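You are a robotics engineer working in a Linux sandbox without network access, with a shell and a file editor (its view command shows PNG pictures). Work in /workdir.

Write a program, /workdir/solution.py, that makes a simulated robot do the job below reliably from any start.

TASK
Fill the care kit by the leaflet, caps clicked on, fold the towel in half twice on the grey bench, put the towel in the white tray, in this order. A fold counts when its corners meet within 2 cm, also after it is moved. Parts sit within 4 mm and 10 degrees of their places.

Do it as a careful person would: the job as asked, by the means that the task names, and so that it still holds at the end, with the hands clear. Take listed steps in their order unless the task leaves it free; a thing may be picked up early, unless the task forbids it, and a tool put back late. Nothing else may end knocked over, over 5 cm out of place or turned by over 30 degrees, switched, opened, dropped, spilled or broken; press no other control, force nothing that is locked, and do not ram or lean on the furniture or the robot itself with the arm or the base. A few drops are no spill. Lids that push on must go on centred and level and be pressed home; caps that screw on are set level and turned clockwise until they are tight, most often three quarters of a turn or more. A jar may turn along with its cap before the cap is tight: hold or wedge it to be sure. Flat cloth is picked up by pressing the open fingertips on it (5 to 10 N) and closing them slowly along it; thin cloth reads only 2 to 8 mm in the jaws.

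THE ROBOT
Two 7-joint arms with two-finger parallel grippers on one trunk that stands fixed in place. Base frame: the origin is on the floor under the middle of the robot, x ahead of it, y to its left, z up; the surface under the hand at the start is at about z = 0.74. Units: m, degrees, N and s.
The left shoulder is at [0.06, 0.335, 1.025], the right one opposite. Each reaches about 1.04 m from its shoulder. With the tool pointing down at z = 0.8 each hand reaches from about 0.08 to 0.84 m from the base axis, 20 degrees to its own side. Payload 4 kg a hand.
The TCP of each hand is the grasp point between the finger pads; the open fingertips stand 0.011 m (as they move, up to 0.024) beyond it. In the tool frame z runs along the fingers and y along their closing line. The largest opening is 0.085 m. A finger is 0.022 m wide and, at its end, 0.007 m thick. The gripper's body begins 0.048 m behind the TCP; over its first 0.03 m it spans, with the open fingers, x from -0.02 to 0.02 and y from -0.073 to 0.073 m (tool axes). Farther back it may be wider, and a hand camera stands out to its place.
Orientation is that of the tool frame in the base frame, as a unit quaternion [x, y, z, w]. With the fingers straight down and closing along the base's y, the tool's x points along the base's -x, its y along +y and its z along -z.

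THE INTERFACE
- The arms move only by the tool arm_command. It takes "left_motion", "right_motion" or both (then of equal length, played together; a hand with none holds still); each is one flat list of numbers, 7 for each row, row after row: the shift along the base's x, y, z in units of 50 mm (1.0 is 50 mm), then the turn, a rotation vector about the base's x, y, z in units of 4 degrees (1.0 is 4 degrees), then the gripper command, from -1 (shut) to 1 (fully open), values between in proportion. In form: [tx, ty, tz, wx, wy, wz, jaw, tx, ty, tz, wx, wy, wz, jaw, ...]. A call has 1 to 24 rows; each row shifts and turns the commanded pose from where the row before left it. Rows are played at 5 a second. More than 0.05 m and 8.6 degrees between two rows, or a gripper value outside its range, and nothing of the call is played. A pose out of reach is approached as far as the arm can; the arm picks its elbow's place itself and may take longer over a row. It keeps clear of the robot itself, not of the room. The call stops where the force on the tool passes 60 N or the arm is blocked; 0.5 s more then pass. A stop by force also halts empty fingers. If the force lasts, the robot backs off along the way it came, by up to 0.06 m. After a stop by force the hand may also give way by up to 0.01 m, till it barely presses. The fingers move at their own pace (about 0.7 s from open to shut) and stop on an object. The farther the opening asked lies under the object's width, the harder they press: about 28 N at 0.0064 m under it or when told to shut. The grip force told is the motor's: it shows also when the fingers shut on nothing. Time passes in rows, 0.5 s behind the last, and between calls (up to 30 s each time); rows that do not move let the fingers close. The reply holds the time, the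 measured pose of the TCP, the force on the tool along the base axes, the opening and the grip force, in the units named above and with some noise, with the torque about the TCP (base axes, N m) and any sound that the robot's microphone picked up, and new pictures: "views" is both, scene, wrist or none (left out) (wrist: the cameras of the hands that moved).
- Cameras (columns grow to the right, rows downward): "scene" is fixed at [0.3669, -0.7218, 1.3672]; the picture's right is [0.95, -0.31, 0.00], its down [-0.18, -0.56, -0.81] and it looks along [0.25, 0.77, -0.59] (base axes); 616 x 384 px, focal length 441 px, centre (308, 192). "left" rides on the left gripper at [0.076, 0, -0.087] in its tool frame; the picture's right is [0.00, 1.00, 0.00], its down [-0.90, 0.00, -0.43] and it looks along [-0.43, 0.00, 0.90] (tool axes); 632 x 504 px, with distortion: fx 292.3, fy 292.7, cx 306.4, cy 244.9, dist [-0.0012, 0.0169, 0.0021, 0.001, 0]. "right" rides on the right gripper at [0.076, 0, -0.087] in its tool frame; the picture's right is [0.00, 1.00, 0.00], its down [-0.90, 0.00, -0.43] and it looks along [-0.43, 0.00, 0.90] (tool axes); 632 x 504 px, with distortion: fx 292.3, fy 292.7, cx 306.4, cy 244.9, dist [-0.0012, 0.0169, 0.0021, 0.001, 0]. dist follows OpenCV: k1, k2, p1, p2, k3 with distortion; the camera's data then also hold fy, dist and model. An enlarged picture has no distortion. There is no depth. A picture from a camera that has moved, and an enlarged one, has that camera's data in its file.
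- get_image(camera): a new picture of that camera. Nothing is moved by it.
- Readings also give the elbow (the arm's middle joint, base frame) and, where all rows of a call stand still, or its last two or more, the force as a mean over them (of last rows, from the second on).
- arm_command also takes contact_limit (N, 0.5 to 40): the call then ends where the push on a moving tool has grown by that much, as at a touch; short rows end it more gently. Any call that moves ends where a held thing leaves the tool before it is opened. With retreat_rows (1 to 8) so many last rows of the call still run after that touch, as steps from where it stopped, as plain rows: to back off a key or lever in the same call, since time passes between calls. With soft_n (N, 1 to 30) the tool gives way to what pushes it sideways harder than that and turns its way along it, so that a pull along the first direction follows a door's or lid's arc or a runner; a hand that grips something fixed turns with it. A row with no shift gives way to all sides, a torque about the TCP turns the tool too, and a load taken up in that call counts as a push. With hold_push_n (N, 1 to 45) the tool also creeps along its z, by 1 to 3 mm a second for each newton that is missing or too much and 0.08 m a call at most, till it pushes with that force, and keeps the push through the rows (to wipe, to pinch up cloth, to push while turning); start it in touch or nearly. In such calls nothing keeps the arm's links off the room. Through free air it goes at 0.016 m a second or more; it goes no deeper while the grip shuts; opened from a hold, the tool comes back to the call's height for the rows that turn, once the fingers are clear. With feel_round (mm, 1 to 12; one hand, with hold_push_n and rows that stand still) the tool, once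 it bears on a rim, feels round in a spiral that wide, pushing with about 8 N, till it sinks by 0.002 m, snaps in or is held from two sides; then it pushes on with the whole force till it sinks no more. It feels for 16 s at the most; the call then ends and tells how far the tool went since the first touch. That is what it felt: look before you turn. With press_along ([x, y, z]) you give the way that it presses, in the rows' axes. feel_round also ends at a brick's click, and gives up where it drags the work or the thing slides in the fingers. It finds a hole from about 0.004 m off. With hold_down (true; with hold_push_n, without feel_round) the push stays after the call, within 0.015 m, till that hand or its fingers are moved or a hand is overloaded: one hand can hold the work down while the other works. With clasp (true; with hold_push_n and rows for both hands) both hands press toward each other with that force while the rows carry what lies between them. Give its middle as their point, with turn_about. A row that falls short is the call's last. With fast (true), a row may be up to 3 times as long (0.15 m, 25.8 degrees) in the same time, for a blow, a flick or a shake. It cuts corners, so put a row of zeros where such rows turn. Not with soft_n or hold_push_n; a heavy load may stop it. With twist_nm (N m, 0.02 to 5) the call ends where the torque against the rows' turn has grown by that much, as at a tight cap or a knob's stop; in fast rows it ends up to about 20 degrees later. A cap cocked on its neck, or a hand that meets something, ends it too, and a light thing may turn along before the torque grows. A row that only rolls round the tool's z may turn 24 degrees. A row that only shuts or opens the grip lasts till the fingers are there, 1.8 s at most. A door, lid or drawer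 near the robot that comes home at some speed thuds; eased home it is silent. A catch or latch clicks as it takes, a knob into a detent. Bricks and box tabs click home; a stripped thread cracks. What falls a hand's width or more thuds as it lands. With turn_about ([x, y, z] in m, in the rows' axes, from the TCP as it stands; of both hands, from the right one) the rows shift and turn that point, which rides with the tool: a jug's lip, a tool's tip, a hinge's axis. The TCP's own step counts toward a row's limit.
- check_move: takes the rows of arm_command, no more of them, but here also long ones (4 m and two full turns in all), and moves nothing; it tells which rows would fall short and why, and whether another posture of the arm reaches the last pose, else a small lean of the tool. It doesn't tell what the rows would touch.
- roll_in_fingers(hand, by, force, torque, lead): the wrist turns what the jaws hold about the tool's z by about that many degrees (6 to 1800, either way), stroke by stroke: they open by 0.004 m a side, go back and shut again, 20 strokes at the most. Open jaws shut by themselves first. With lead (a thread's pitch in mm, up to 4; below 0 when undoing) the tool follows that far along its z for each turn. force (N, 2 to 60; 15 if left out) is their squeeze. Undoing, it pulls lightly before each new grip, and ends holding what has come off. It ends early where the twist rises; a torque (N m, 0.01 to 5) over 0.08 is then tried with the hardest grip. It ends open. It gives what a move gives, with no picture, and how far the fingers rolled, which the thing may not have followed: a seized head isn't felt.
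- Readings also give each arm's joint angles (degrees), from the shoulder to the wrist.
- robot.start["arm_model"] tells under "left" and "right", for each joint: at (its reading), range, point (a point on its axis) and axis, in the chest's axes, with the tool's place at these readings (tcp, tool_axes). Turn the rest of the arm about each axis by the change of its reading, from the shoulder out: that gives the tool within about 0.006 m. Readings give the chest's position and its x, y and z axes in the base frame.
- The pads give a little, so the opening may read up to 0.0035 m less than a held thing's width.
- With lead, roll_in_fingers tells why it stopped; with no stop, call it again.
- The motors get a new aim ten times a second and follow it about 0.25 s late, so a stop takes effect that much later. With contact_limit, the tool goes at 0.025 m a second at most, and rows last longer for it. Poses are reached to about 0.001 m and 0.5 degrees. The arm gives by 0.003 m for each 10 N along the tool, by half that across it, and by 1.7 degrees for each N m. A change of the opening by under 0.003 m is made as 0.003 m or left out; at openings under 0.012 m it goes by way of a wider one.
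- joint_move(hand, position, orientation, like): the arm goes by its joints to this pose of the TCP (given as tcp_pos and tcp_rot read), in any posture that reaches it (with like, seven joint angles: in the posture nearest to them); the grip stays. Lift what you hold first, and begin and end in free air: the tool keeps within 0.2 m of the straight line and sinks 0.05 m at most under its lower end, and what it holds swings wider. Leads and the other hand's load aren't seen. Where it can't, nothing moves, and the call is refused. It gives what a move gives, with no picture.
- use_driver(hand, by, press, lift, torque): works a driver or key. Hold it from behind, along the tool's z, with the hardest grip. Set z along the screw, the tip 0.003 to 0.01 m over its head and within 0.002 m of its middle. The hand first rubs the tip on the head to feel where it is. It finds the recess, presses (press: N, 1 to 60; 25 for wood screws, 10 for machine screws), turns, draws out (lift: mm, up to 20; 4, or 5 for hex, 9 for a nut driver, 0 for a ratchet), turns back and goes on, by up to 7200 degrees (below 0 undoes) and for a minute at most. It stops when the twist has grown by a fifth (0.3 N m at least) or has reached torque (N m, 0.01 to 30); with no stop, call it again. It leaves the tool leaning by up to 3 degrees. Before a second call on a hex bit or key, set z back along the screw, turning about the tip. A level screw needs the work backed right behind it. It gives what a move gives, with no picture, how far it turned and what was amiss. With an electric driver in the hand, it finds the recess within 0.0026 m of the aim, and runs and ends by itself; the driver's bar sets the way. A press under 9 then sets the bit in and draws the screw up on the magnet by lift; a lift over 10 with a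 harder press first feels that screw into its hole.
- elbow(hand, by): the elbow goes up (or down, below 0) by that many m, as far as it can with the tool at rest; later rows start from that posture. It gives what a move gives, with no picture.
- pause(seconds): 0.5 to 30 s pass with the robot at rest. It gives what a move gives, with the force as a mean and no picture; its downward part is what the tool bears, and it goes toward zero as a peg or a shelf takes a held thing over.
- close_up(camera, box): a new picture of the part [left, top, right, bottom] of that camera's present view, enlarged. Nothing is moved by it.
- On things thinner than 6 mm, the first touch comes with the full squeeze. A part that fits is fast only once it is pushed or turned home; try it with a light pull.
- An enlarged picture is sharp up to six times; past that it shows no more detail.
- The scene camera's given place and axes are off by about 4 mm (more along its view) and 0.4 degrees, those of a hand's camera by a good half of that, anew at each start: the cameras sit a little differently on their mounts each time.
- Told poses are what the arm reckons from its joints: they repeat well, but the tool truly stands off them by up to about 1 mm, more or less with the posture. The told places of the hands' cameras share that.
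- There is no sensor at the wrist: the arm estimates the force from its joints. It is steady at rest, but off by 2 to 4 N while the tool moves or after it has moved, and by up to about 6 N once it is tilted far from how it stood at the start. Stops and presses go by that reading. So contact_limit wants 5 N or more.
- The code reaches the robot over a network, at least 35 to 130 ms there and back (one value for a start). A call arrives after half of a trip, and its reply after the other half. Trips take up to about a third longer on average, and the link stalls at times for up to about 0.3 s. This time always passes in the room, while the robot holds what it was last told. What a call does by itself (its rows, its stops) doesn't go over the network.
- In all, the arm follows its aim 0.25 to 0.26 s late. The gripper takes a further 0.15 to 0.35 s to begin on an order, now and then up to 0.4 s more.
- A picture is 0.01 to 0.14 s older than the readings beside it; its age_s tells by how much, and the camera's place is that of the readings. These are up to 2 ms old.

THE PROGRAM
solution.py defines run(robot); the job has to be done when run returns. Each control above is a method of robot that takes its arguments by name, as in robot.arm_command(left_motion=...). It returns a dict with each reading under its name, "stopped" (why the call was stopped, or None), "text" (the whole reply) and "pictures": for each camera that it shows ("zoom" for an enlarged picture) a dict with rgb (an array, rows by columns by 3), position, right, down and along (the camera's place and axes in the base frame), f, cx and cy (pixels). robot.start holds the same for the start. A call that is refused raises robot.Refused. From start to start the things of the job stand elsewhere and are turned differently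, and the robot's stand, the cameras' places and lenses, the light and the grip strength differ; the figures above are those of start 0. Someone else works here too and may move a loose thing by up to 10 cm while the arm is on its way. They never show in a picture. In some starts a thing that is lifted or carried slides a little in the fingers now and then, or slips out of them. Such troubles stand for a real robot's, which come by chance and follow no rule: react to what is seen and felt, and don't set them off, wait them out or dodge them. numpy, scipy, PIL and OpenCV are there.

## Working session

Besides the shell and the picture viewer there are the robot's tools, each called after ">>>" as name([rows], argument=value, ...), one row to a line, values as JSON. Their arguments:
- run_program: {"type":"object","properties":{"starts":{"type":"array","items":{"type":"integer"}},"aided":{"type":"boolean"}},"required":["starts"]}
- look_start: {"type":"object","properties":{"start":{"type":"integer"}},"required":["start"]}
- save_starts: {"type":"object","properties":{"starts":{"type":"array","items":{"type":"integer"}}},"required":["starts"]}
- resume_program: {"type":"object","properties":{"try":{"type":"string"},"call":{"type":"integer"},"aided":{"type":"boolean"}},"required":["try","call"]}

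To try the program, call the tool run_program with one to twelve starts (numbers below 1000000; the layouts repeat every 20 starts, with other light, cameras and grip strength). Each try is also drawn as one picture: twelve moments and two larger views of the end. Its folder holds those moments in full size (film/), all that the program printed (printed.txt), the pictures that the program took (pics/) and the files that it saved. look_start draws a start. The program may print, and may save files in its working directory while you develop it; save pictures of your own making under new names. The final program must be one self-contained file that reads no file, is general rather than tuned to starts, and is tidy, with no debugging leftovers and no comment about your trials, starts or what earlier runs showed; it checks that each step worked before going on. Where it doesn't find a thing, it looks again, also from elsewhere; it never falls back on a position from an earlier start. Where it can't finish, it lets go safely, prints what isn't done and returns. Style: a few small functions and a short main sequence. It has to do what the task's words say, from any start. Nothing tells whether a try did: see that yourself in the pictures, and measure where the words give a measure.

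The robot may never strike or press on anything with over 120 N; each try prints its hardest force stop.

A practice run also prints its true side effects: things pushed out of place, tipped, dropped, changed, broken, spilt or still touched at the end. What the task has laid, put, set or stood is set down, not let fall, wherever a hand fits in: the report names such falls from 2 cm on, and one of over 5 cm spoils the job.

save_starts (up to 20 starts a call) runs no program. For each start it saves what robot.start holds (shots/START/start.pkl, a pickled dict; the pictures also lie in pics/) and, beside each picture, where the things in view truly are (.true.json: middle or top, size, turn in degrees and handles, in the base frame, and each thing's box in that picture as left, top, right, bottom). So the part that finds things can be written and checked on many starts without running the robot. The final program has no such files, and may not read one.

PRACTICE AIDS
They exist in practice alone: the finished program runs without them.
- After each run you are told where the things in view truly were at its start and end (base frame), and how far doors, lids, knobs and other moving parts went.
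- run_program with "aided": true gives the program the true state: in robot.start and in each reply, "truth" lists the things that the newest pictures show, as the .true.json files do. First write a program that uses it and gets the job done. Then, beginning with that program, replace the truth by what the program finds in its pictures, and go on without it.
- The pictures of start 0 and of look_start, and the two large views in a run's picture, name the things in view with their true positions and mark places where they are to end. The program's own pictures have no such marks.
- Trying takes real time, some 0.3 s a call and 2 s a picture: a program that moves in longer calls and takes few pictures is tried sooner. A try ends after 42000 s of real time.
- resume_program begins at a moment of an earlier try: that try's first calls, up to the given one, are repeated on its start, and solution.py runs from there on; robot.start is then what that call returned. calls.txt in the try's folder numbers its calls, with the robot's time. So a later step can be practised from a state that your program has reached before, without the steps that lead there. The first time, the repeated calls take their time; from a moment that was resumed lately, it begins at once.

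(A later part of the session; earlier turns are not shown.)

```bash
cd /workdir && sed -n 1,300p src/d_fold.py
```

```text
class Pinches:
    """Both hands upright on a line of the towel. The line's angle is the bearing from the right hand to the left."""
    length = TOWEL_SIDE - BITE

    def __init__(self, centre, angle, span, end_centre):
        self.span, self.turn, self.room = span, {}, 0.155
        for hand in HANDS:
            ends = [(a, easy_yaw(hand, self.point(hand, c, a))) for c, a in ((centre, angle), (end_centre, 90))]
            twist = {turn: max(abs(a + turn - easy) for a, easy in ends) for turn in range(-360, 541, 180)}
            outward = [turn for turn in twist if (turn % 360 == 180) == (hand == "left") and twist[turn] < 140]
            turn = min(outward or twist, key=twist.get)
            self.turn[hand] = min([turn + skew for skew in (0, 15, -15, 30, -30, 45, -45)], key=lambda t: max(
                18, np.linalg.norm(level_pose(hand, self.point(hand, centre, angle), 0.0, angle + t, BITE)[4:6])))
            self.room = self.room if outward else 0.22

    def point(self, hand, centre, angle):
        return centre + SIDE[hand] * self.span / 2 * heading(angle)

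    def poses(self, centre, angle, up, opening=0.0, tilt=(0.0, 0.0)):
        """The hands lean apart as they need room."""
        apart = np.clip((self.room - self.span) * 160, 0, 18)
        return {h: level_pose(h, self.point(h, centre, angle), up, angle + turn, opening,
                              tilt - SIDE[h] * apart * heading(angle + turn) * np.sign(heading(turn)[0]))
                for h, turn in self.turn.items()}

    def hanging(self, x, y, up):
        return self.poses(np.array([x, y - 0.4 * max(0.26 - self.span, 0.0)]), 90, up, tilt=X * np.clip((x - 0.26) * 200, -20, 0))


class Faces:
    """Both hands on the corners of an edge, which they hold from the sides by its faces."""
    length = TOWEL_SIDE - AHEAD
    span = TOWEL_SIDE - 2 * DEPTH - 0.012

    def poses(self, centre, angle, up, turned):
        """The hands roll, so that the towel leaves them ahead (turned 0), downward (1) or backward (2)."""
        tilt = TILT + np.interp(turned, [0.0, 1.0, 1.5], [0, 10, -5])
        return {h: easy_face_pose(h, centre + SIDE[h] * self.span / 2 * heading(angle), up, angle - 90, tilt, 80 * turned, 8 * turned)
                for h in HANDS}

    def hanging(self, x, y, up):
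        return self.poses(np.array([x, y]), 90, up, 1.0)


def drawn_back(p, way, rise, upright):
    """The leant hand with its fingertips drawn back level and raised, and leant less by upright degrees."""
    new = np.r_[p[:4], p[4:6] - upright * unit(p[4:6]), p[6]]
    return changed(new, fingertip(p) + at_height(-way * unit(p[4:6]), rise) - fingertip(new))


def laying_way(centre, angle, upright=0.0):
    """Poses of the right hand, which holds the folded towel by its corners, from over a place till it lies there."""
    diagonal = heading(angle + 45)
    end = Corner("right", centre - 0.1 * diagonal, angle).point(*STACK_GRIP)
    return [easy_face_pose("right", end + 0.158 * along * diagonal, 0.017 + 0.147 * rise, angle + 45 * turned,
                           48 - 3 * turned - upright * (0.3 + 0.7 * turned), 90 * turned) for along, rise, turned in LAY]


class Towel:
    def __init__(self, arms):
        self.arms = arms
        self.front = self.left = self.spot = None
        self.passes, self.flaps = 0, list(FLAPS)

    # ------------------------------------------------------------ looking

    def view(self, target, distance, yaw, lean=9.0, off_axis=16.5, outward=None, **others):
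        """The left hand's picture of a place on the bench."""
        p = within_reach("left", view_pose("left", at_height(target, BENCH_Z), distance, yaw, lean, off_axis), outward)
        self.arms.move({"left": p, **others}, step=0.05, rest=1, views="wrist")
        return self.arms.seen("left")

    def survey_bench(self):
        """Measure the bench's front and left edges, and the left camera's mounting."""
        for target, yaw in (((0.42, 0.28), 270), ((0.35, 0.25), 180), ((0.45, 0.5), 270), ((0.45, 0.1), 270)):
            pictures = [self.view(target, 0.52, yaw)]
            guess = find_bench(pictures[0])
            if guess is None:
                continue
            pictures += [self.view(guess[:2] + place, 0.26, yaw, 0, 20, X)
                         for place, yaw in (((0.14, -0.05), 270), ((0.07, -0.1), 180), ((0.14, -0.06), 90))]
            corner, mount, share = fit_edges(bench_edges, [dict(p, rgb=p["rgb"][..., 2:].repeat(3, axis=2)) for p in pictures],
                                             guess, np.zeros(6), 0.012)
            print("bench", corner.round(4).tolist(), (mount * 1000).round(1), round(share, 2))
            if share > 0.6:
                self.arms.mount["left"] = mount
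                self.front, self.left = from_frame(corner, [0.0, -0.15])[0], from_frame(corner, [0.12, 0.0])[1]
                self.spot = np.array([np.clip(0.36, self.front + 0.035, self.front + 0.085) + TOWEL_SIDE / 2, self.left - 0.17])
                return
        raise Failed("the bench's edges were not found")

    def park(self, y):
        """The right hand's waiting pose. A twisted arm is lifted and brought there at once."""
        arms, p = self.arms, pose([0.48, y, BENCH_Z + 0.28], 205)
        if arms.twisted("right"):
            here = arms.pose["right"]
            arms.go("right", within_reach("right", changed(here, -0.04 * np.r_[Y, 0.0], z=max(here[2], BENCH_Z + 0.22), opening=OPEN)), step=0.05)
            arms.untwist("right", p)
        return p

    def shape(self, picture, centre, half):
        """Outline and area of the towel round a place. Beyond the bench's edges, the floor is of a warm colour too."""
        plan = Plan(centre, half, 0.001, BENCH_Z + 0.003)
        on_bench = (plan.points[..., 0] > self.front + 0.003) & (plan.points[..., 1] < self.left - 0.003)
        return outline(plan, plan.draw(picture, warmth(picture)) > np.where(on_bench, 0.45, 0.85))

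    def shape_below(self, place, distance=0.24):
        """The towel's outline and area round a place, seen from straight above."""
        yaw = 90 if self.arms.pose["left"][3] < 150 else 270
        points, area = self.shape(self.view(place, distance, yaw, 0, 20, X), place, 0.17)
        self.note("find")
        if area < 0.002:
            raise Spoilt("the towel is not where it should be")
        return points, area

    def look(self, centre, room=0.0):
        """Outline and area of the towel, seen from above."""
        yaw = min((180, 270), key=lambda y: abs(y - self.arms.pose["left"][3]))
        picture = self.view(centre, 0.45, yaw, right=self.park(min(centre[1] - 0.38, -0.25) - room))
        self.arms.untwist("right")
        return self.shape(picture, centre, 0.35)

    def locate(self):
        """The towel's outline and area from right above it. It is looked for where it is laid out, then round about."""
        for place in self.spot + [(0.0, -0.02), (0.0, -0.25), (0.2, 0.0), (-0.15, 0.0)]:
            points, area = self.look(place)
            if area > 0.004:
                middle = points.mean(axis=0)
                return self.look(middle) if np.linalg.norm(middle - place) > 0.08 else (points, area)
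        raise Failed("the towel was not found on the bench")

    def find(self, corner, reach):
        """The corner as it is seen from straight above."""
        tip = tip_near(self.shape_below(corner.point(0.02, 0.02))[0], corner.place, heading(corner.angle - SIDE[corner.hand] * 45), reach)
        if tip is None:
            raise Spoilt("a corner is not where it should be")
        return Corner(corner.hand, tip.place, wrap(bearing(tip.inward) + SIDE[corner.hand] * 45))

    # ------------------------------------------------------------ handling cloth

    def sweep(self, poses, opening, sides):
        """Work the fingers slowly to an opening while one fingertip of each hand keeps its place."""
        paths, steps = {}, int(max(abs(opening - p[6]) for p in poses.values()) / 0.007) + 1
        for h, p in poses.items():
            gaps = p[6] + np.clip(np.arange(-1, steps + 2) / steps, 0, 1) * (opening - p[6])
            sway = 0.0006 * rotation(p).apply([1.0, 0.0, 0.0])
            paths[h] = [changed(opened(p, gaps[k], sides[h]), sway * (k % 2), opening=gaps[k + 1]) for k in range(steps + 2)]
        if self.arms.play(paths):
            self.arms.move({h: path[-1] for h, path in paths.items()}, rest=2)

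    def press(self, poses, force):
        """Set the fingertips down. Returns the poses in which they press with that force."""
        arms = self.arms
        arms.move({h: changed(p, 0.025 * UP) for h, p in poses.items()}, step=0.025, rest=2)
        free = {h: arms.force(h)[2] for h in poses}
        poses = {h: changed(p, -(0.001 + 0.0003 * force) * UP) for h, p in poses.items()}
        arms.move({h: changed(p, 0.012 * UP) for h, p in poses.items()}, poses, step=0.02, rest=2)
        return {h: changed(p, np.clip((arms.force(h)[2] - free[h] - force) * 0.0003, -0.003, 0.006) * UP) for h, p in poses.items()}

    def glide(self, *goals, speed=0.02, rest=0, **options):
        """Move through the goals with a gentle start and stop, so that the towel does not swing."""
        hands = list(goals[0])
        nodes = np.array([[self.arms.pose[h] for h in hands]] + [[goal[h] for h in hands] for goal in goals])
        spans = np.abs(np.diff(nodes, axis=0))
        cost = np.maximum(np.linalg.norm(spans[..., :3], axis=-1) / speed,
                          (spans[..., 3] + np.linalg.norm(spans[..., 4:6], axis=-1)) / 8).max(axis=1)
        run = np.r_[0, np.cumsum(cost + 1e-6)]
        pace = np.r_[np.convolve(np.ones(int(np.ceil(run[-1]))), np.ones(4) / 4), np.zeros(rest)]
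        reached = np.cumsum(pace) / pace.sum() * run[-1]
        return self.arms.play({h: [np.array([np.interp(r, run, column) for column in nodes[:, k].T]) for r in reached]
                               for k, h in enumerate(hands)}, **options)

    def gripping(self, hand):
        return self.arms.pose[hand][6] == 0.0 and self.arms.width(hand) > 0.0005

    def carry(self, *goals, **options):
        """Glide with the towel in every hand that moves."""
        why = self.glide(*goals, **options)
        if why or not all(map(self.gripping, goals[0])):
            raise Spoilt(why or "the towel is not in the fingers")

    def let_go(self, hands, opening):
        """Open the fingers, draw them back and go up."""
        arms = self.arms
        arms.move({h: changed(arms.pose[h], opening=opening) for h in hands}, rest=1)
        back = {h: within_reach(h, changed(arms.pose[h], -0.05 * rotation(arms.pose[h]).apply(UP))) for h in hands}
        arms.move(back, {h: within_reach(h, changed(p, 0.05 * UP)) for h, p in back.items()}, step=0.025)

    def withdraw(self, uppers, way=0.035, rise=0.003, upright=0.0):
        """Lift the upper fingers, which are on these sides, and draw the lower ones out from under the towel."""
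        arms = self.arms
        self.sweep({h: arms.pose[h] for h in uppers}, 0.018, {h: -side for h, side in uppers.items()})
        back = {h: within_reach(h, drawn_back(arms.pose[h], way, rise, upright)) for h in uppers}
        arms.move(back, step=0.012)
        arms.move({h: within_reach(h, changed(p, 0.08 * UP)) for h, p in back.items()}, rest=1)
        self.note("off")

    def put_down(self):
        """Let go of the towel, in the middle of the free part of the bench if the hands hold it up, and go up."""
        arms = self.arms
        shut = [h for h in HANDS if arms.pose[h][6] == 0.0]
        ends = [fingertip(arms.pose[h]) for h in shut if self.gripping(h)]
        if any(end[2] > BENCH_Z + 0.04 for end in ends):
            middle = np.mean(ends, axis=0)
            shift = at_height(self.spot - middle[:2], 0.0)
            self.glide(*[{h: within_reach(h, changed(arms.pose[h], step)) for h in shut} for step in (
                0.04 * UP, shift - 0.06 * np.r_[X, 0.0] + 0.04 * UP, shift + np.r_[0.06 * X, BENCH_Z + 0.05 - middle[2]])], speed=0.03)
        if shut:
            self.let_go(shut, 0.05)

    def push(self, stops, force):
        """Set the left hand's open fingertips on the towel and take it through the stops, each a dict of poses by hand."""
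        arms, start = self.arms, stops[0]["left"]
        arms.go("left", changed(start, 0.1 * UP), step=0.05)
        arms.untwist("left")
        sunk = self.press({"left": start}, force)["left"][:3] - start[:3]
        self.glide(*[dict(stop, left=changed(stop["left"], sunk)) for stop in stops], speed=0.015)
        arms.go("left", changed(stops[-1]["left"], 0.02 * UP), changed(stops[-1]["left"], 0.08 * UP), step=0.03)
        self.note("slid")

    def at_edge(self, x, out, up, opening, tilt=FLAT):
        """The left hand, held nearly flat, with the end of its lower pad so far out from the bench's left edge."""
        return face_pose("left", np.array([x, self.left + out]), up, 0.0, opening, tilt)

    def take_left(self, place, layers):
        """Wedge the left hand's lower finger under what droops over the left edge beside a corner's place, and shut.
        If what it gets is not as thick as so many layers, it lets go again. Returns whether it holds them."""
        arms, x = self.arms, place[0] + EDGE_GRIPS[layers][0]
        clear = [self.at_edge(x, out, up, 0.078, tilt) for out, up, tilt in CLEAR_OF_EDGE]
        arms.go("left", *clear, step=0.04)
        arms.go("left", *[self.at_edge(x, LIP + out, up, 0.078, tilt) for out, up, tilt in WEDGE], step=0.012, rest=1)
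        self.note("under")
        self.sweep({"left": arms.pose["left"]}, 0.0, {"left": -1.0})
        arms.go("left", arms.pose["left"], rest=1)
        self.note("gripped")
        if THICKNESS[layers][0] < arms.width("left") < THICKNESS[layers][1]:
            return True
        self.sweep({"left": arms.pose["left"]}, 0.03, {"left": -1.0})
        arms.go("left", *clear[::-1], step=0.025)
        return False

    def pulls(self, corner, layers, follow=None):
        """Pull a corner of so many layers out over the bench's left edge and yield its place; if that is not enough, do it
        again. A right hand that holds the towel follows by the pose that follow gives. The folded towel is measured by
        its inner side, for it slides off if it is pulled too far."""
        ahead, out, angle = EDGE_GRIPS[layers]
        farthest = SHOULDER["left"][0] + np.sqrt(0.634 ** 2 - (self.left + 0.05) ** 2) - ahead
        end = Corner("left", np.array([min(max(corner.place[0], 0.31, self.front + 0.05), farthest), self.left + out]), angle)
        for _ in range(3):
            stops = [{"left": pad_pose(c, layers)} for c in (corner, end)]
            if follow:
                stops[0]["right"], stops[1]["right"] = self.arms.pose["right"], follow(end)
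            self.push(stops, 6.0)
            points = self.shape_below(end.point(0.02, 0.075 if layers == 4 else 0.035), 0.3 if layers == 4 else 0.24)[0]
            x = (points[np.abs(points[:, 1] - self.left + 0.012) < 0.012, 0] - (out + 0.024) * heading(angle)[1]).min(initial=end.place[0])
            beside = points[np.abs(points[:, 0] - x - 0.035) < 0.035, 1]
            y = beside.min(initial=9.0) + TOWEL_SIDE / 2 + 0.011 if layers == 4 else beside.max(initial=-9.0)
            print("   edge", round(x - end.place[0], 3), "overhang", round(y - self.left, 3), round(beside.max(initial=-9.0) - self.left, 3))
            if abs(y - self.left) > 0.08 or abs(x - end.place[0]) > 0.05:
                break
            if -0.016 < y - end.place[1] < 0.013:
                yield np.array([x, end.place[1]])
            corner = Corner("left", np.array([x, y + 0.006]), angle)
        raise Spoilt("the left hand did not get the towel's edge")

    def hanging_tip(self, views, place):
        """The corner that hangs free near a place, as the right hand sees it from these views, or None."""
        arms, pictures, pixels = self.arms, [], []
        for view in views:
            arms.go("right", view, step=0.025, rest=2, views="wrist")
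            self.note("flank")
            wide = arms.seen("right")
            pictures.append(arms.close_up("right", wide, place, 0.07))
            pixels.append(lowest_point(pictures[-1], bench_colour(wide), place, 0.062))
        if any(pixel is None for pixel in pixels):
            return None
        tip, miss = triangulate(pictures, pixels, place)
        print("   flank", ((tip - place) * 1000).round().tolist(), round(miss * 1000, 1))
        self.note("tip", tip)
        return tip if miss < 0.004 and np.linalg.norm(tip - place) < 0.055 and tip[2] > BENCH_Z + 0.01 else None

    def take_right(self, corner):
        """The left hand pinches the right side edge up, and the right hand shuts on the corner that then hangs free.
        If that fails, the edge is set down again; the next try leaves a flap of another length."""
        arms, yaw, flap = self.arms, 270 + corner.angle, self.flaps[0]
        pinch = touch_pose(corner.point(flap + BITE / 2, 0.028), PLY, yaw, (0.0, 0.0), BITE)
        lifted = touch_pose(corner.point(flap - 0.005, 0.028), 0.06 + flap / 2, yaw, -35 * heading(corner.angle + 90), 0.0)

        def round_tip(tip, *shifts):
            def poses(back):
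                p = face_pose("right", tip, 0.0, corner.angle, 0.0, 55, np.interp(tip[2] - lifted[2], [-0.04, -0.015], [-65, -10]), back)
                return [changed(p, tip + rotation(p).apply(np.add([AHEAD, 0.0, DEPTH], shift)) - fingertip(p), opening=0.07) for shift in shifts]
            return eased("right", poses)

        low = at_height(corner.point(flap - 0.04, -0.017), BENCH_Z + 0.035)
        wait, *views = round_tip(low, (0.03, 0.0, -0.13), (-0.01, 0.025, -0.07), (-0.01, -0.025, -0.07))
        arms.move({"left": changed(pinch, 0.08 * UP), "right": wait}, step=0.05)
        self.sweep(self.press({"left": pinch}, PRESS), 0.0, {"left": -1.0})
```

```bash
cd /workdir && sed -n 300,600p src/d_fold.py; cat src/e_main.py; cat exp_towel16.py
```

```text
        self.sweep(self.press({"left": pinch}, PRESS), 0.0, {"left": -1.0})
        pinched = arms.pose["left"]
        self.carry({"left": lifted})
        tip = self.hanging_tip(views, low + [-0.005, -0.003, 0.033])
        if tip is not None:
            before, grip = round_tip(tip, (0.0, 0.0, -0.05), (0.0, 0.0, 0.0))
            arms.go("right", before, grip, step=0.015, rest=1, contact_limit=15)
            arms.go("right", changed(grip, opening=0.0), rest=1)
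            self.note("rightgrip")
        if not self.gripping("right"):
            self.flaps.reverse()
            arms.go("right", wait, step=0.025)
            self.carry({"left": changed(pinched, 0.012 * UP)})
            raise Spoilt("the right hand did not get the corner")
        self.let_go(["left"], 0.04)
        self.carry({"right": easy_face_pose("right", corner.point(AHEAD - 0.01, DEPTH + 0.01), 0.022, corner.angle)})

    # ------------------------------------------------------------ spreading

    def raised(self, hold, centre, angle):
        """The way up from two pinches to where the towel hangs free."""
        top = np.array([self.front + 0.08, self.spot[1]])
        return [hold.poses(centre + share * (top - centre), angle + share * (90 - angle), up)
                for share, up in ((0.3, 0.16), (0.65, 0.26))] + [hold.hanging(*top, hold.length + 0.047)]

    def approach(self, hold, centre, angle):
        """The way to just above two pinches."""
        poses = hold.poses(centre, angle, 0.1, BITE)
        return {h: within_reach(h, changed(p, at_height(0.03 * SIDE[h] * heading(angle), 0.08))) for h, p in poses.items()}, poses

    def choose_grip(self, options, skip):
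        """The best pair of tips that the hands can take and lay out, after skipping so many."""
        usable = []
        for worth, grip in options[:12]:
            centre, angle, span, _ = grip.line()
            hold = Pinches(centre, angle, span, self.spot)
            ok = self.arms.reaches(*self.approach(hold, centre, angle), hold.poses(centre, angle, 0.0, BITE), *self.raised(hold, centre, angle))
            print("option", round(worth, 2), (centre * 1000).round().tolist(), round(angle), round(span, 3), hold.turn, ok)
            usable += [(grip, hold)] * ok
            if len(usable) > skip:
                break
        if not usable:
            raise Failed("the towel shows no edge that the hands can take")
        return usable[-1]

    def comb(self, hold):
        """Pull the hanging towel taut between the hands, and draw it onto the bench over the front edge."""
        arms, y, top = self.arms, self.spot[1], hold.length + 0.047
        self.note("lifted")
        before = hold.span - np.linalg.norm(fingertip(arms.pose["left"]) - fingertip(arms.pose["right"]))
        hold.span += 0.12
        arms.move(hold.hanging(self.front + 0.08, y, top), step=0.005, contact_limit=5)
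        hold.span = before + np.linalg.norm(fingertip(arms.pose["left"]) - fingertip(arms.pose["right"])) - 0.005
        print("span", round(hold.span, 3))
        self.carry(hold.hanging(self.front + 0.06, y, top))
        self.carry(*[hold.hanging(self.front + x, y, up) for x, up in ((-0.035, top - 0.02), (-0.035, top - 0.11), (0.12, 0.09))],
                   hold.hanging(self.spot[0] - TOWEL_SIDE / 2 + hold.length - 0.015, y, 0.055), rest=1)
        self.passes += 1
        self.note("drawn")

    def lay_out(self, grip, hold):
        """Pinch the towel up by two tips, comb it and let go. The inner fingers keep their place as they shut."""
        arms = self.arms
        above, near = self.approach(hold, *grip.line()[:2])
        arms.move(above, step=0.05)
        for hand in HANDS:
            arms.untwist(hand)
        arms.move(near, step=0.05, rest=2, views="wrist")
        grip.ends = {h: t.quality > 0.1 and tip_near(self.shape(arms.seen(h), t.place, 0.16)[0], t.place, t.inward, 0.015) or t
                     for h, t in grip.ends.items()}
        centre, angle, hold.span, inward = grip.line()
        poses = self.press(hold.poses(centre, angle, PLY / 2, BITE, inward * np.degrees(PLY / BITE)), PRESS)
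        self.note("pressed")
        self.sweep(poses, 0.0, {h: np.round(rotation(p).apply([0.0, 1.0, 0.0])[:2] @ inward * 0.7) for h, p in poses.items()})
        self.note("shut")
        hold.span -= 0.008
        self.carry(hold.poses(centre + inward * BITE / 2, angle, 0.04), speed=0.02)
        self.carry(*self.raised(hold, centre, angle), speed=0.04)
        self.comb(hold)
        self.glide(hold.hanging(arms.pose["left"][0] + 0.02, self.spot[1], 0.005), rest=1)
        self.let_go(HANDS, 0.06)

    def spread(self):
        """Lay the towel out till its near corners are clean. Returns them."""
        best, stalled, combed = 0.0, 0, False
        for _ in range(4):
            points, area = self.locate()
            self.note(f"look area {area:.4f}")
            best, stalled = max(best, area), 0 if area > best + 0.003 or area > 0.078 else stalled + 1
            found = [t for t in tips(points) if t.place[0] > self.front + 0.003 and t.place[1] < self.left - 0.003]
            print([((t.place * 1000).round().tolist(), round(t.angle), round(float(t.quality), 2)) for t in found if t.angle < 125])
            corners = near_corners(points, found)
            if corners and area > 0.052:
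                return corners
            try:
                self.lay_out(*self.choose_grip(ranked(points, found, combed), stalled // 2 % 2))
                combed = True
            except Spoilt as trouble:
                print("SPOILT", trouble)
                self.put_down()
                combed = False
        raise Failed("the towel could not be spread out")

    # ------------------------------------------------------------ folding

    def take_edge(self, left, right):
        """Take the near corners by their faces, the right one first, lift the towel and comb it."""
        arms, hold = self.arms, Faces()
        self.take_right(self.find(right, 0.03))
        self.note("right off")
        for place in self.pulls(self.find(left, 0.1), 1, lambda end: easy_face_pose("right", end.point(AHEAD, 0.262), 0.022, 0.0)):
            if self.take_left(place, 1):
                break
        self.note("left off")
        ends = [fingertip(arms.pose[h])[:2] for h in HANDS]
        centre, angle, top = np.mean(ends, axis=0), bearing(ends[0] - ends[1]), np.array([self.front + 0.08, self.spot[1]])
        self.carry({h: changed(arms.pose[h], 0.015 * UP) for h in HANDS}, hold.poses(centre, angle, 0.04, 0.0))
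        self.note("held")
        self.carry(*[hold.poses(centre + share * (top - centre), angle + share * (90 - angle), up, turned)
                     for share, up, turned in ((0.3, 0.16, 0.8), (1.0, hold.length + 0.047, 1.0))], speed=0.04)
        self.comb(hold)
        return hold

    def lay_flat(self, hold):
        """Lay the edge that the hands hold down beyond the rest, and let go."""
        self.carry(hold.poses(self.spot + (TOWEL_SIDE / 2 - AHEAD + 0.005) * X, 90, 0.027, 1.35))
        self.let_go(HANDS, 0.05)

    def draw_out(self):
        """Bring the towel to lie flat with its far edge in the hands. Each pass swaps the near and the far edge, and the
        corners that the heap was pinched by stay creased: they must be in the hands now, so that they end up inside."""
        hold = self.take_edge(*self.spread())
        if self.passes % 2 == 0:
            self.lay_flat(hold)
            hold = self.take_edge(*self.spread())
        return hold

    def first_fold(self, hold):
        """Lay the far edge, which the hands hold, onto the near one. If its corners are not clean, it is laid back.
        The hands stop short by what the corners creep on when they are let go."""
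        arms, radius = self.arms, TOWEL_SIDE / 2 - AHEAD
        near = {h: fingertip(arms.pose[h])[:2] + (0.045 - hold.length) * X + SIDE[h] * 0.02 * Y for h in HANDS}
        uneven = (hold.span + 0.005 + 2 * DEPTH - TOWEL_SIDE) / 2

        def arc(turn):
            left, right = near["left"] + [0.009, 0.004], near["right"] + [0.002, 0.002]
            along, ahead = unit(left - right), AHEAD + radius * (1 + heading(turn)[0])
            return hold.poses((left + right) / 2 - ahead * across(along) + uneven * along, bearing(along),
                              0.011 + 0.7 * radius * heading(turn)[1], np.interp(turn, [8, 45, 75, 170], [1.5, 1.0, 1.0, 0.0]))

        for turns, reach in (((45, 60, 75, 90, 105), 0.09), ((120, 140), 0.04)):
            self.carry(*map(arc, turns), rest=1, views="wrist")
            self.note("arc")
            seen = {h: outermost(self.shape(arms.seen(h), near[h], 0.16)[0], Corner(h, near[h], 0.0), reach) for h in HANDS}
            near = {h: place for h, (place, _) in seen.items()}
            self.note("near", seen)
        if max(gap for _, gap in seen.values()) > 0.013 or not 0.272 < np.linalg.norm(near["left"] - near["right"]) < 0.31 \
                or abs(uneven) > 0.008:
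            self.carry(*map(arc, (120, 90, 60, 45)), speed=0.03)
            self.lay_flat(hold)
            raise Spoilt("the corners are not clean")
        self.carry(arc(155), arc(168), arc(180), speed=0.012, rest=1)
        self.note("landed")
        self.withdraw(SIDE)

    def second_fold(self):
        """Pull the left end over the bench's edge, grip it and peel it over onto the right end. Returns the corners there.
        It lands a little too far back and is drawn forward, which pulls its free part straight."""
        points, area = self.look(self.spot - 0.075 * X, 0.3)
        self.note("FOLD1")
        if not neat(points, area, TOWEL_SIDE):
            raise Spoilt("the first fold is askew")
        corners = quad(points)
        angle = bearing(corners[0] - corners[1]) - 90
        for end in self.pulls(Corner("left", self.find(Corner("left", corners[0], angle), 0.03).place, angle), 2):
            near = self.find(Corner("right", end - 0.285 * Y, 0.0), 0.05).place
            self.note("stack", near)
            if self.take_left(end, 2):
                break
        self.note("left off")
        start, corners = fingertip(self.arms.pose["left"])[:2], Corner("right", near, bearing(end - near) - 90)
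        goal = corners.point(start[0] - end[0] - 0.002, end[1] - start[1])
        way = [{"left": face_pose("left", start + share * (goal - start) + aside * X, up, share * corners.angle, 0.0, tilt)}
               for share, aside, up, tilt in PEEL]
        self.carry(*way[:-4])
        self.carry(*way[-4:], speed=0.015, rest=1)
        self.note("over")
        self.withdraw({"left": -1.0})
        return corners

    # ------------------------------------------------------------ stowing

    def check_folded(self, corners):
        """Look whether the towel is a neat square. Returns its corners as they are seen."""
        points, area = self.shape_below(corners.point(0.075, 0.075), 0.3)
        self.note("FOLD2")
        tip = tip_near(points, corners.place, heading(corners.angle + 45), 0.04)
        if not neat(points, area, TOWEL_SIDE / 2) or tip is None:
            raise Spoilt("the second fold is askew")
        return Corner("right", tip.place, (cv2.minAreaRect((points * 1000).astype(np.float32))[2] + 45) % 90 - 45)

    def pick_folded(self, corners):
        """Turn the folded towel's open side out over the left edge, and take it with the left hand. Returns the corners' place."""
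        return next(place for place in self.pulls(Corner("left", corners.place, corners.angle + 90), 4) if self.take_left(place, 4))

    def hand_over(self, place):
        """Lift the folded towel, whose corners lie at a place beside the left hand's fingers, and pass them to the right hand.
        Till that has them, the gripped edge is kept level, or the layers would part; then the corners are turned up."""
        arms = self.arms
        self.note("left off")
        start, top = fingertip(arms.pose["left"])[:2], np.array([max(0.4, self.front + 0.12), self.left - 0.22])
        self.carry(*[{"left": face_pose("left", start + share * (top - start), up, 0.0, 0.0, tilt, roll)} for share, up, tilt, roll in LIFT],
                   speed=0.025, rest=2)

        def both(turn, further):
            left, right = [face_pose(h, top, LIFT[-1][1] + turn / 900, 0.0, 0.0, tilt, 90) for h, tilt in zip(HANDS, (LIFT[-1][2] + turn, 88 - turn))]
            tips = fingertip(left) + rotation(left).apply([place[0] - start[0], 0.0, start[1] - place[1]])
            return {"left": left, "right": changed(right, tips + rotation(right).apply([STACK_GRIP[0] + further, 0.0, STACK_GRIP[1]]) - fingertip(right))}

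        for further in (0.0, 0.008):
            grip = both(0, further)["right"]
            arms.go("right", changed(grip, rotation(grip).apply(-0.07 * UP), opening=0.07), step=0.05)
            self.note("offered")
            arms.go("right", changed(grip, opening=0.07), step=0.02, rest=1)
            arms.go("right", grip, rest=1)
            self.note("right off")
            if arms.width("right") > THICKNESS[4][0]:
                self.carry(*[both(turn, further) for turn in (11, 22, 33, 43)])
                self.note("both")
                self.let_go(["left"], 0.03)
                arms.go("left", changed(arms.pose["left"], 0.12 * np.r_[Y, 0.0]))
                self.note("passed")
                return
            self.let_go(["right"], 0.07)
        raise Spoilt("the right hand did not get all layers")

    def choose_way(self, tray):
        """The easiest way into the tray's empty part. The right hand keeps off the foam's side, and if it can off the leaflet's."""
        centre = from_frame(tray, POCKET)
        easy = easy_yaw("right", centre)

        def strain(angle):
            way = laying_way(centre, angle)
            return max(abs(stretch("right", p) - 0.48) for p in way) + max(abs(p[3] - easy) for p in way) / 1500 + 0.15 * max(heading(angle)[1], 0.0)

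        for angle in sorted((easy - 157 + wrap(tray[2] + side - easy + 157) for side in (0, 90, -90)), key=strain):
            for upright in (0, 8, 16, 24):
                way = laying_way(centre, angle, upright)
                if self.arms.reaches(*[{"right": p} for p in (*way, drawn_back(way[-1], *OUT_OF_TRAY))]):
                    print("way", round(angle), upright)
                    return [{"right": p} for p in way]
        raise Spoilt("the tray is out of reach")

    def lay_in(self, tray):
        """Lay the towel that hangs in the right hand into the tray."""
        way = self.choose_way(tray)
        self.carry(way[0], speed=0.03, rest=2)
        self.note("overtray")
        self.carry(*way[1:], speed=0.018, rest=1)
        self.note("laid")
        self.withdraw({"right": -1.0}, *OUT_OF_TRAY)

    def check_stowed(self, tray):
        """Look whether the towel lies in the tray's empty part as a neat square."""
        arms, centre = self.arms, from_frame(tray, POCKET)
        arms.go("right", within_reach("right", changed(arms.pose["right"], z=BENCH_Z + 0.17)))
        view = view_pose("right", at_height(centre, BENCH_Z), 0.3, arms.pose["right"][3], 0, 20)
        arms.go("right", within_reach("right", view), rest=1, views="wrist")
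        points, area = self.shape(arms.seen("right"), centre, 0.14)
        self.note("END")
        if not neat(points, area, TOWEL_SIDE / 2) or np.abs(to_frame(tray, points) - POCKET).max() > 0.1:
            raise Failed("the towel does not lie neatly in the tray")


# ---------------------------------------------------------------- the job

def fold_and_stow(towel, kit, undone):
    """Fold the towel twice and lay it in the tray. What goes wrong is put down and begun anew."""
    towel.survey_bench()
    for _ in range(4):
        undone[:] = STEPS[1:]
        try:
            towel.first_fold(towel.draw_out())
            corners = towel.check_folded(towel.second_fold())
            undone.pop(0)
            tray = kit.locate_tray()
            towel.hand_over(towel.pick_folded(corners))
            towel.lay_in(tray)
            towel.check_stowed(tray)
            return undone.clear()
        except Spoilt as trouble:
            print("Beginning anew:", trouble)
            towel.put_down()
    raise Failed("the towel went wrong again and again")


def run(robot):
    arms = Arms(robot)
    kit, towel, undone = Kit(arms), Towel(arms), list(STEPS)
    try:
        kit.fill()
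        fold_and_stow(towel, kit, undone)
    except (Failed, robot.Refused) as why:
        print(f"Not done: {', '.join(undone)} ({why}).")
import sys; sys.path.insert(0,'/workdir')
import os, sol, dev, json, pickle, glob, copy
from sol import *
dev.install(sol)
CFG={}
def corners(self):
    t=dev.truth(self.arms.reply,'towel') or dev.PICS.get('truth')
    return np.array(t['own_corners'])
def nearest(self,p):
    c=corners(self); return c[np.linalg.norm(c-p,axis=1).argmin()]
def in_tool(p,c): return rotation(p).inv().apply(c-fingertip(p))
mm=lambda v:(np.asarray(v)*1000).round().astype(int).tolist()
# tag: (hand whose fingertips the scene camera enlarges or 'c' for the corners, hand cameras to take)
SHOTS={'lifted':(None,[]),'gripped':(None,['left']),'FOLD1':(None,[]),'FOLD2':(None,[]),'look':(None,[]),'END':(None,[]),
       'laid':('c',[]),'off':(None,[]),'find':(None,[]),'arc':(None,[]),'over':('left',[]),'offered':('left',['right']),'passed':('right',[]),'rightgrip':('right',[])}
def note(self,tag,value=None):
    arms=self.arms; c=corners(self); arms.mount['scene']=np.zeros(6); CFG['towel']=self
    if tag=='tip': return dev.log('   tip err',mm(value-nearest(self,value)))
    if tag.endswith(' off'):
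        p=arms.pose[tag.split()[0]]; d=np.linalg.norm(c-fingertip(p),axis=1)
        return dev.log('   ',tag,[mm(in_tool(p,k)) for k in c[d<max(0.1,d.min()+1e-6)]],'w',round(arms.width(tag.split()[0])*1000,1))
    if tag=='near':
        b=c[np.argsort(c[:,2])[:2]]; b=b[np.argsort(-b[:,1])]
        return dev.log('   near err',[(mm(value[h][0]-b[k,:2]),'z',mm(b[k,2]-0.74),'gap',mm(value[h][1])) for k,h in enumerate(HANDS)],mm(np.linalg.norm(value['left'][0]-value['right'][0])))
    if tag=='stack':
        return dev.log('   stack err',[mm(value-k[:2]) for k in c[np.argsort(c[:,1])[:2]]])
    dev.note(self,tag); tag=tag.split()[0]
    if tag=='look':
        CFG.setdefault('t0',arms.reply['t'])
        if arms.reply['t']-CFG['t0']>LIMIT: raise Failed('dev time limit')
    if tag not in SHOTS: return
    who,cams=SHOTS[tag]; pics={h:p for h,p in (arms.reply.get('pictures') or {}).items() if h in HANDS}; zoom={}
    if who:
        point=c.mean(axis=0) if who=='c' else fingertip(arms.pose[who])-0.04*UP
        zoom['scene']=arms.close_up('scene',arms.robot.start['pictures']['scene'],point,0.16)
    if tag in('FOLD2','END'):
        h='left' if tag=='FOLD2' else 'right'; zoom[h]=arms.close_up(h,arms.seen(h),c.mean(axis=0),0.05)
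        zoom['scene']=arms.close_up('scene',arms.robot.start['pictures']['scene'],c.mean(axis=0),0.16)
    for h in cams:
        if h not in pics: pics[h]=arms.robot.get_image(camera=h)['pictures'][h]
    n=len(glob.glob('snap_*.pkl'))
    pickle.dump(dict(tag=tag,t=arms.reply['t'],wide={h:remounted(p,arms.mount[h]) for h,p in pics.items()},zoom=zoom,corners=c,pose={h:p.copy() for h,p in arms.pose.items()}),open(f'snap_{n:02d}_{tag}.pkl','wb'))
Towel.note=note
KIT=not os.environ.get('NOKIT')
real_survey=Towel.survey_bench
def survey(self):
    CFG['towel']=self; dev.log('KIT done',self.arms.reply['t']); real_survey(self)
Towel.survey_bench=survey
if not KIT:
    Kit.fill=lambda self:None
    Kit.locate_tray=lambda self:np.array([CFG['towel'].front+0.24,CFG['towel'].left-0.23,0.0])
real_check=Towel.check_stowed
def check(self,tray):
    try: real_check(self,tray)
    finally: dev.log('in tray',mm(to_frame(tray,corners(self))-POCKET))
Towel.check_stowed=check
def run(robot):
    dev.watch(robot,None); dev.count_pics(robot); CFG.clear()
    sol.FLAPS=(0.08,0.092) if dev.start_no() in LONG else (0.07,0.088)
    sol.run(robot)
LIMIT=205
LONG=(221,225,227,229,230,235)
```

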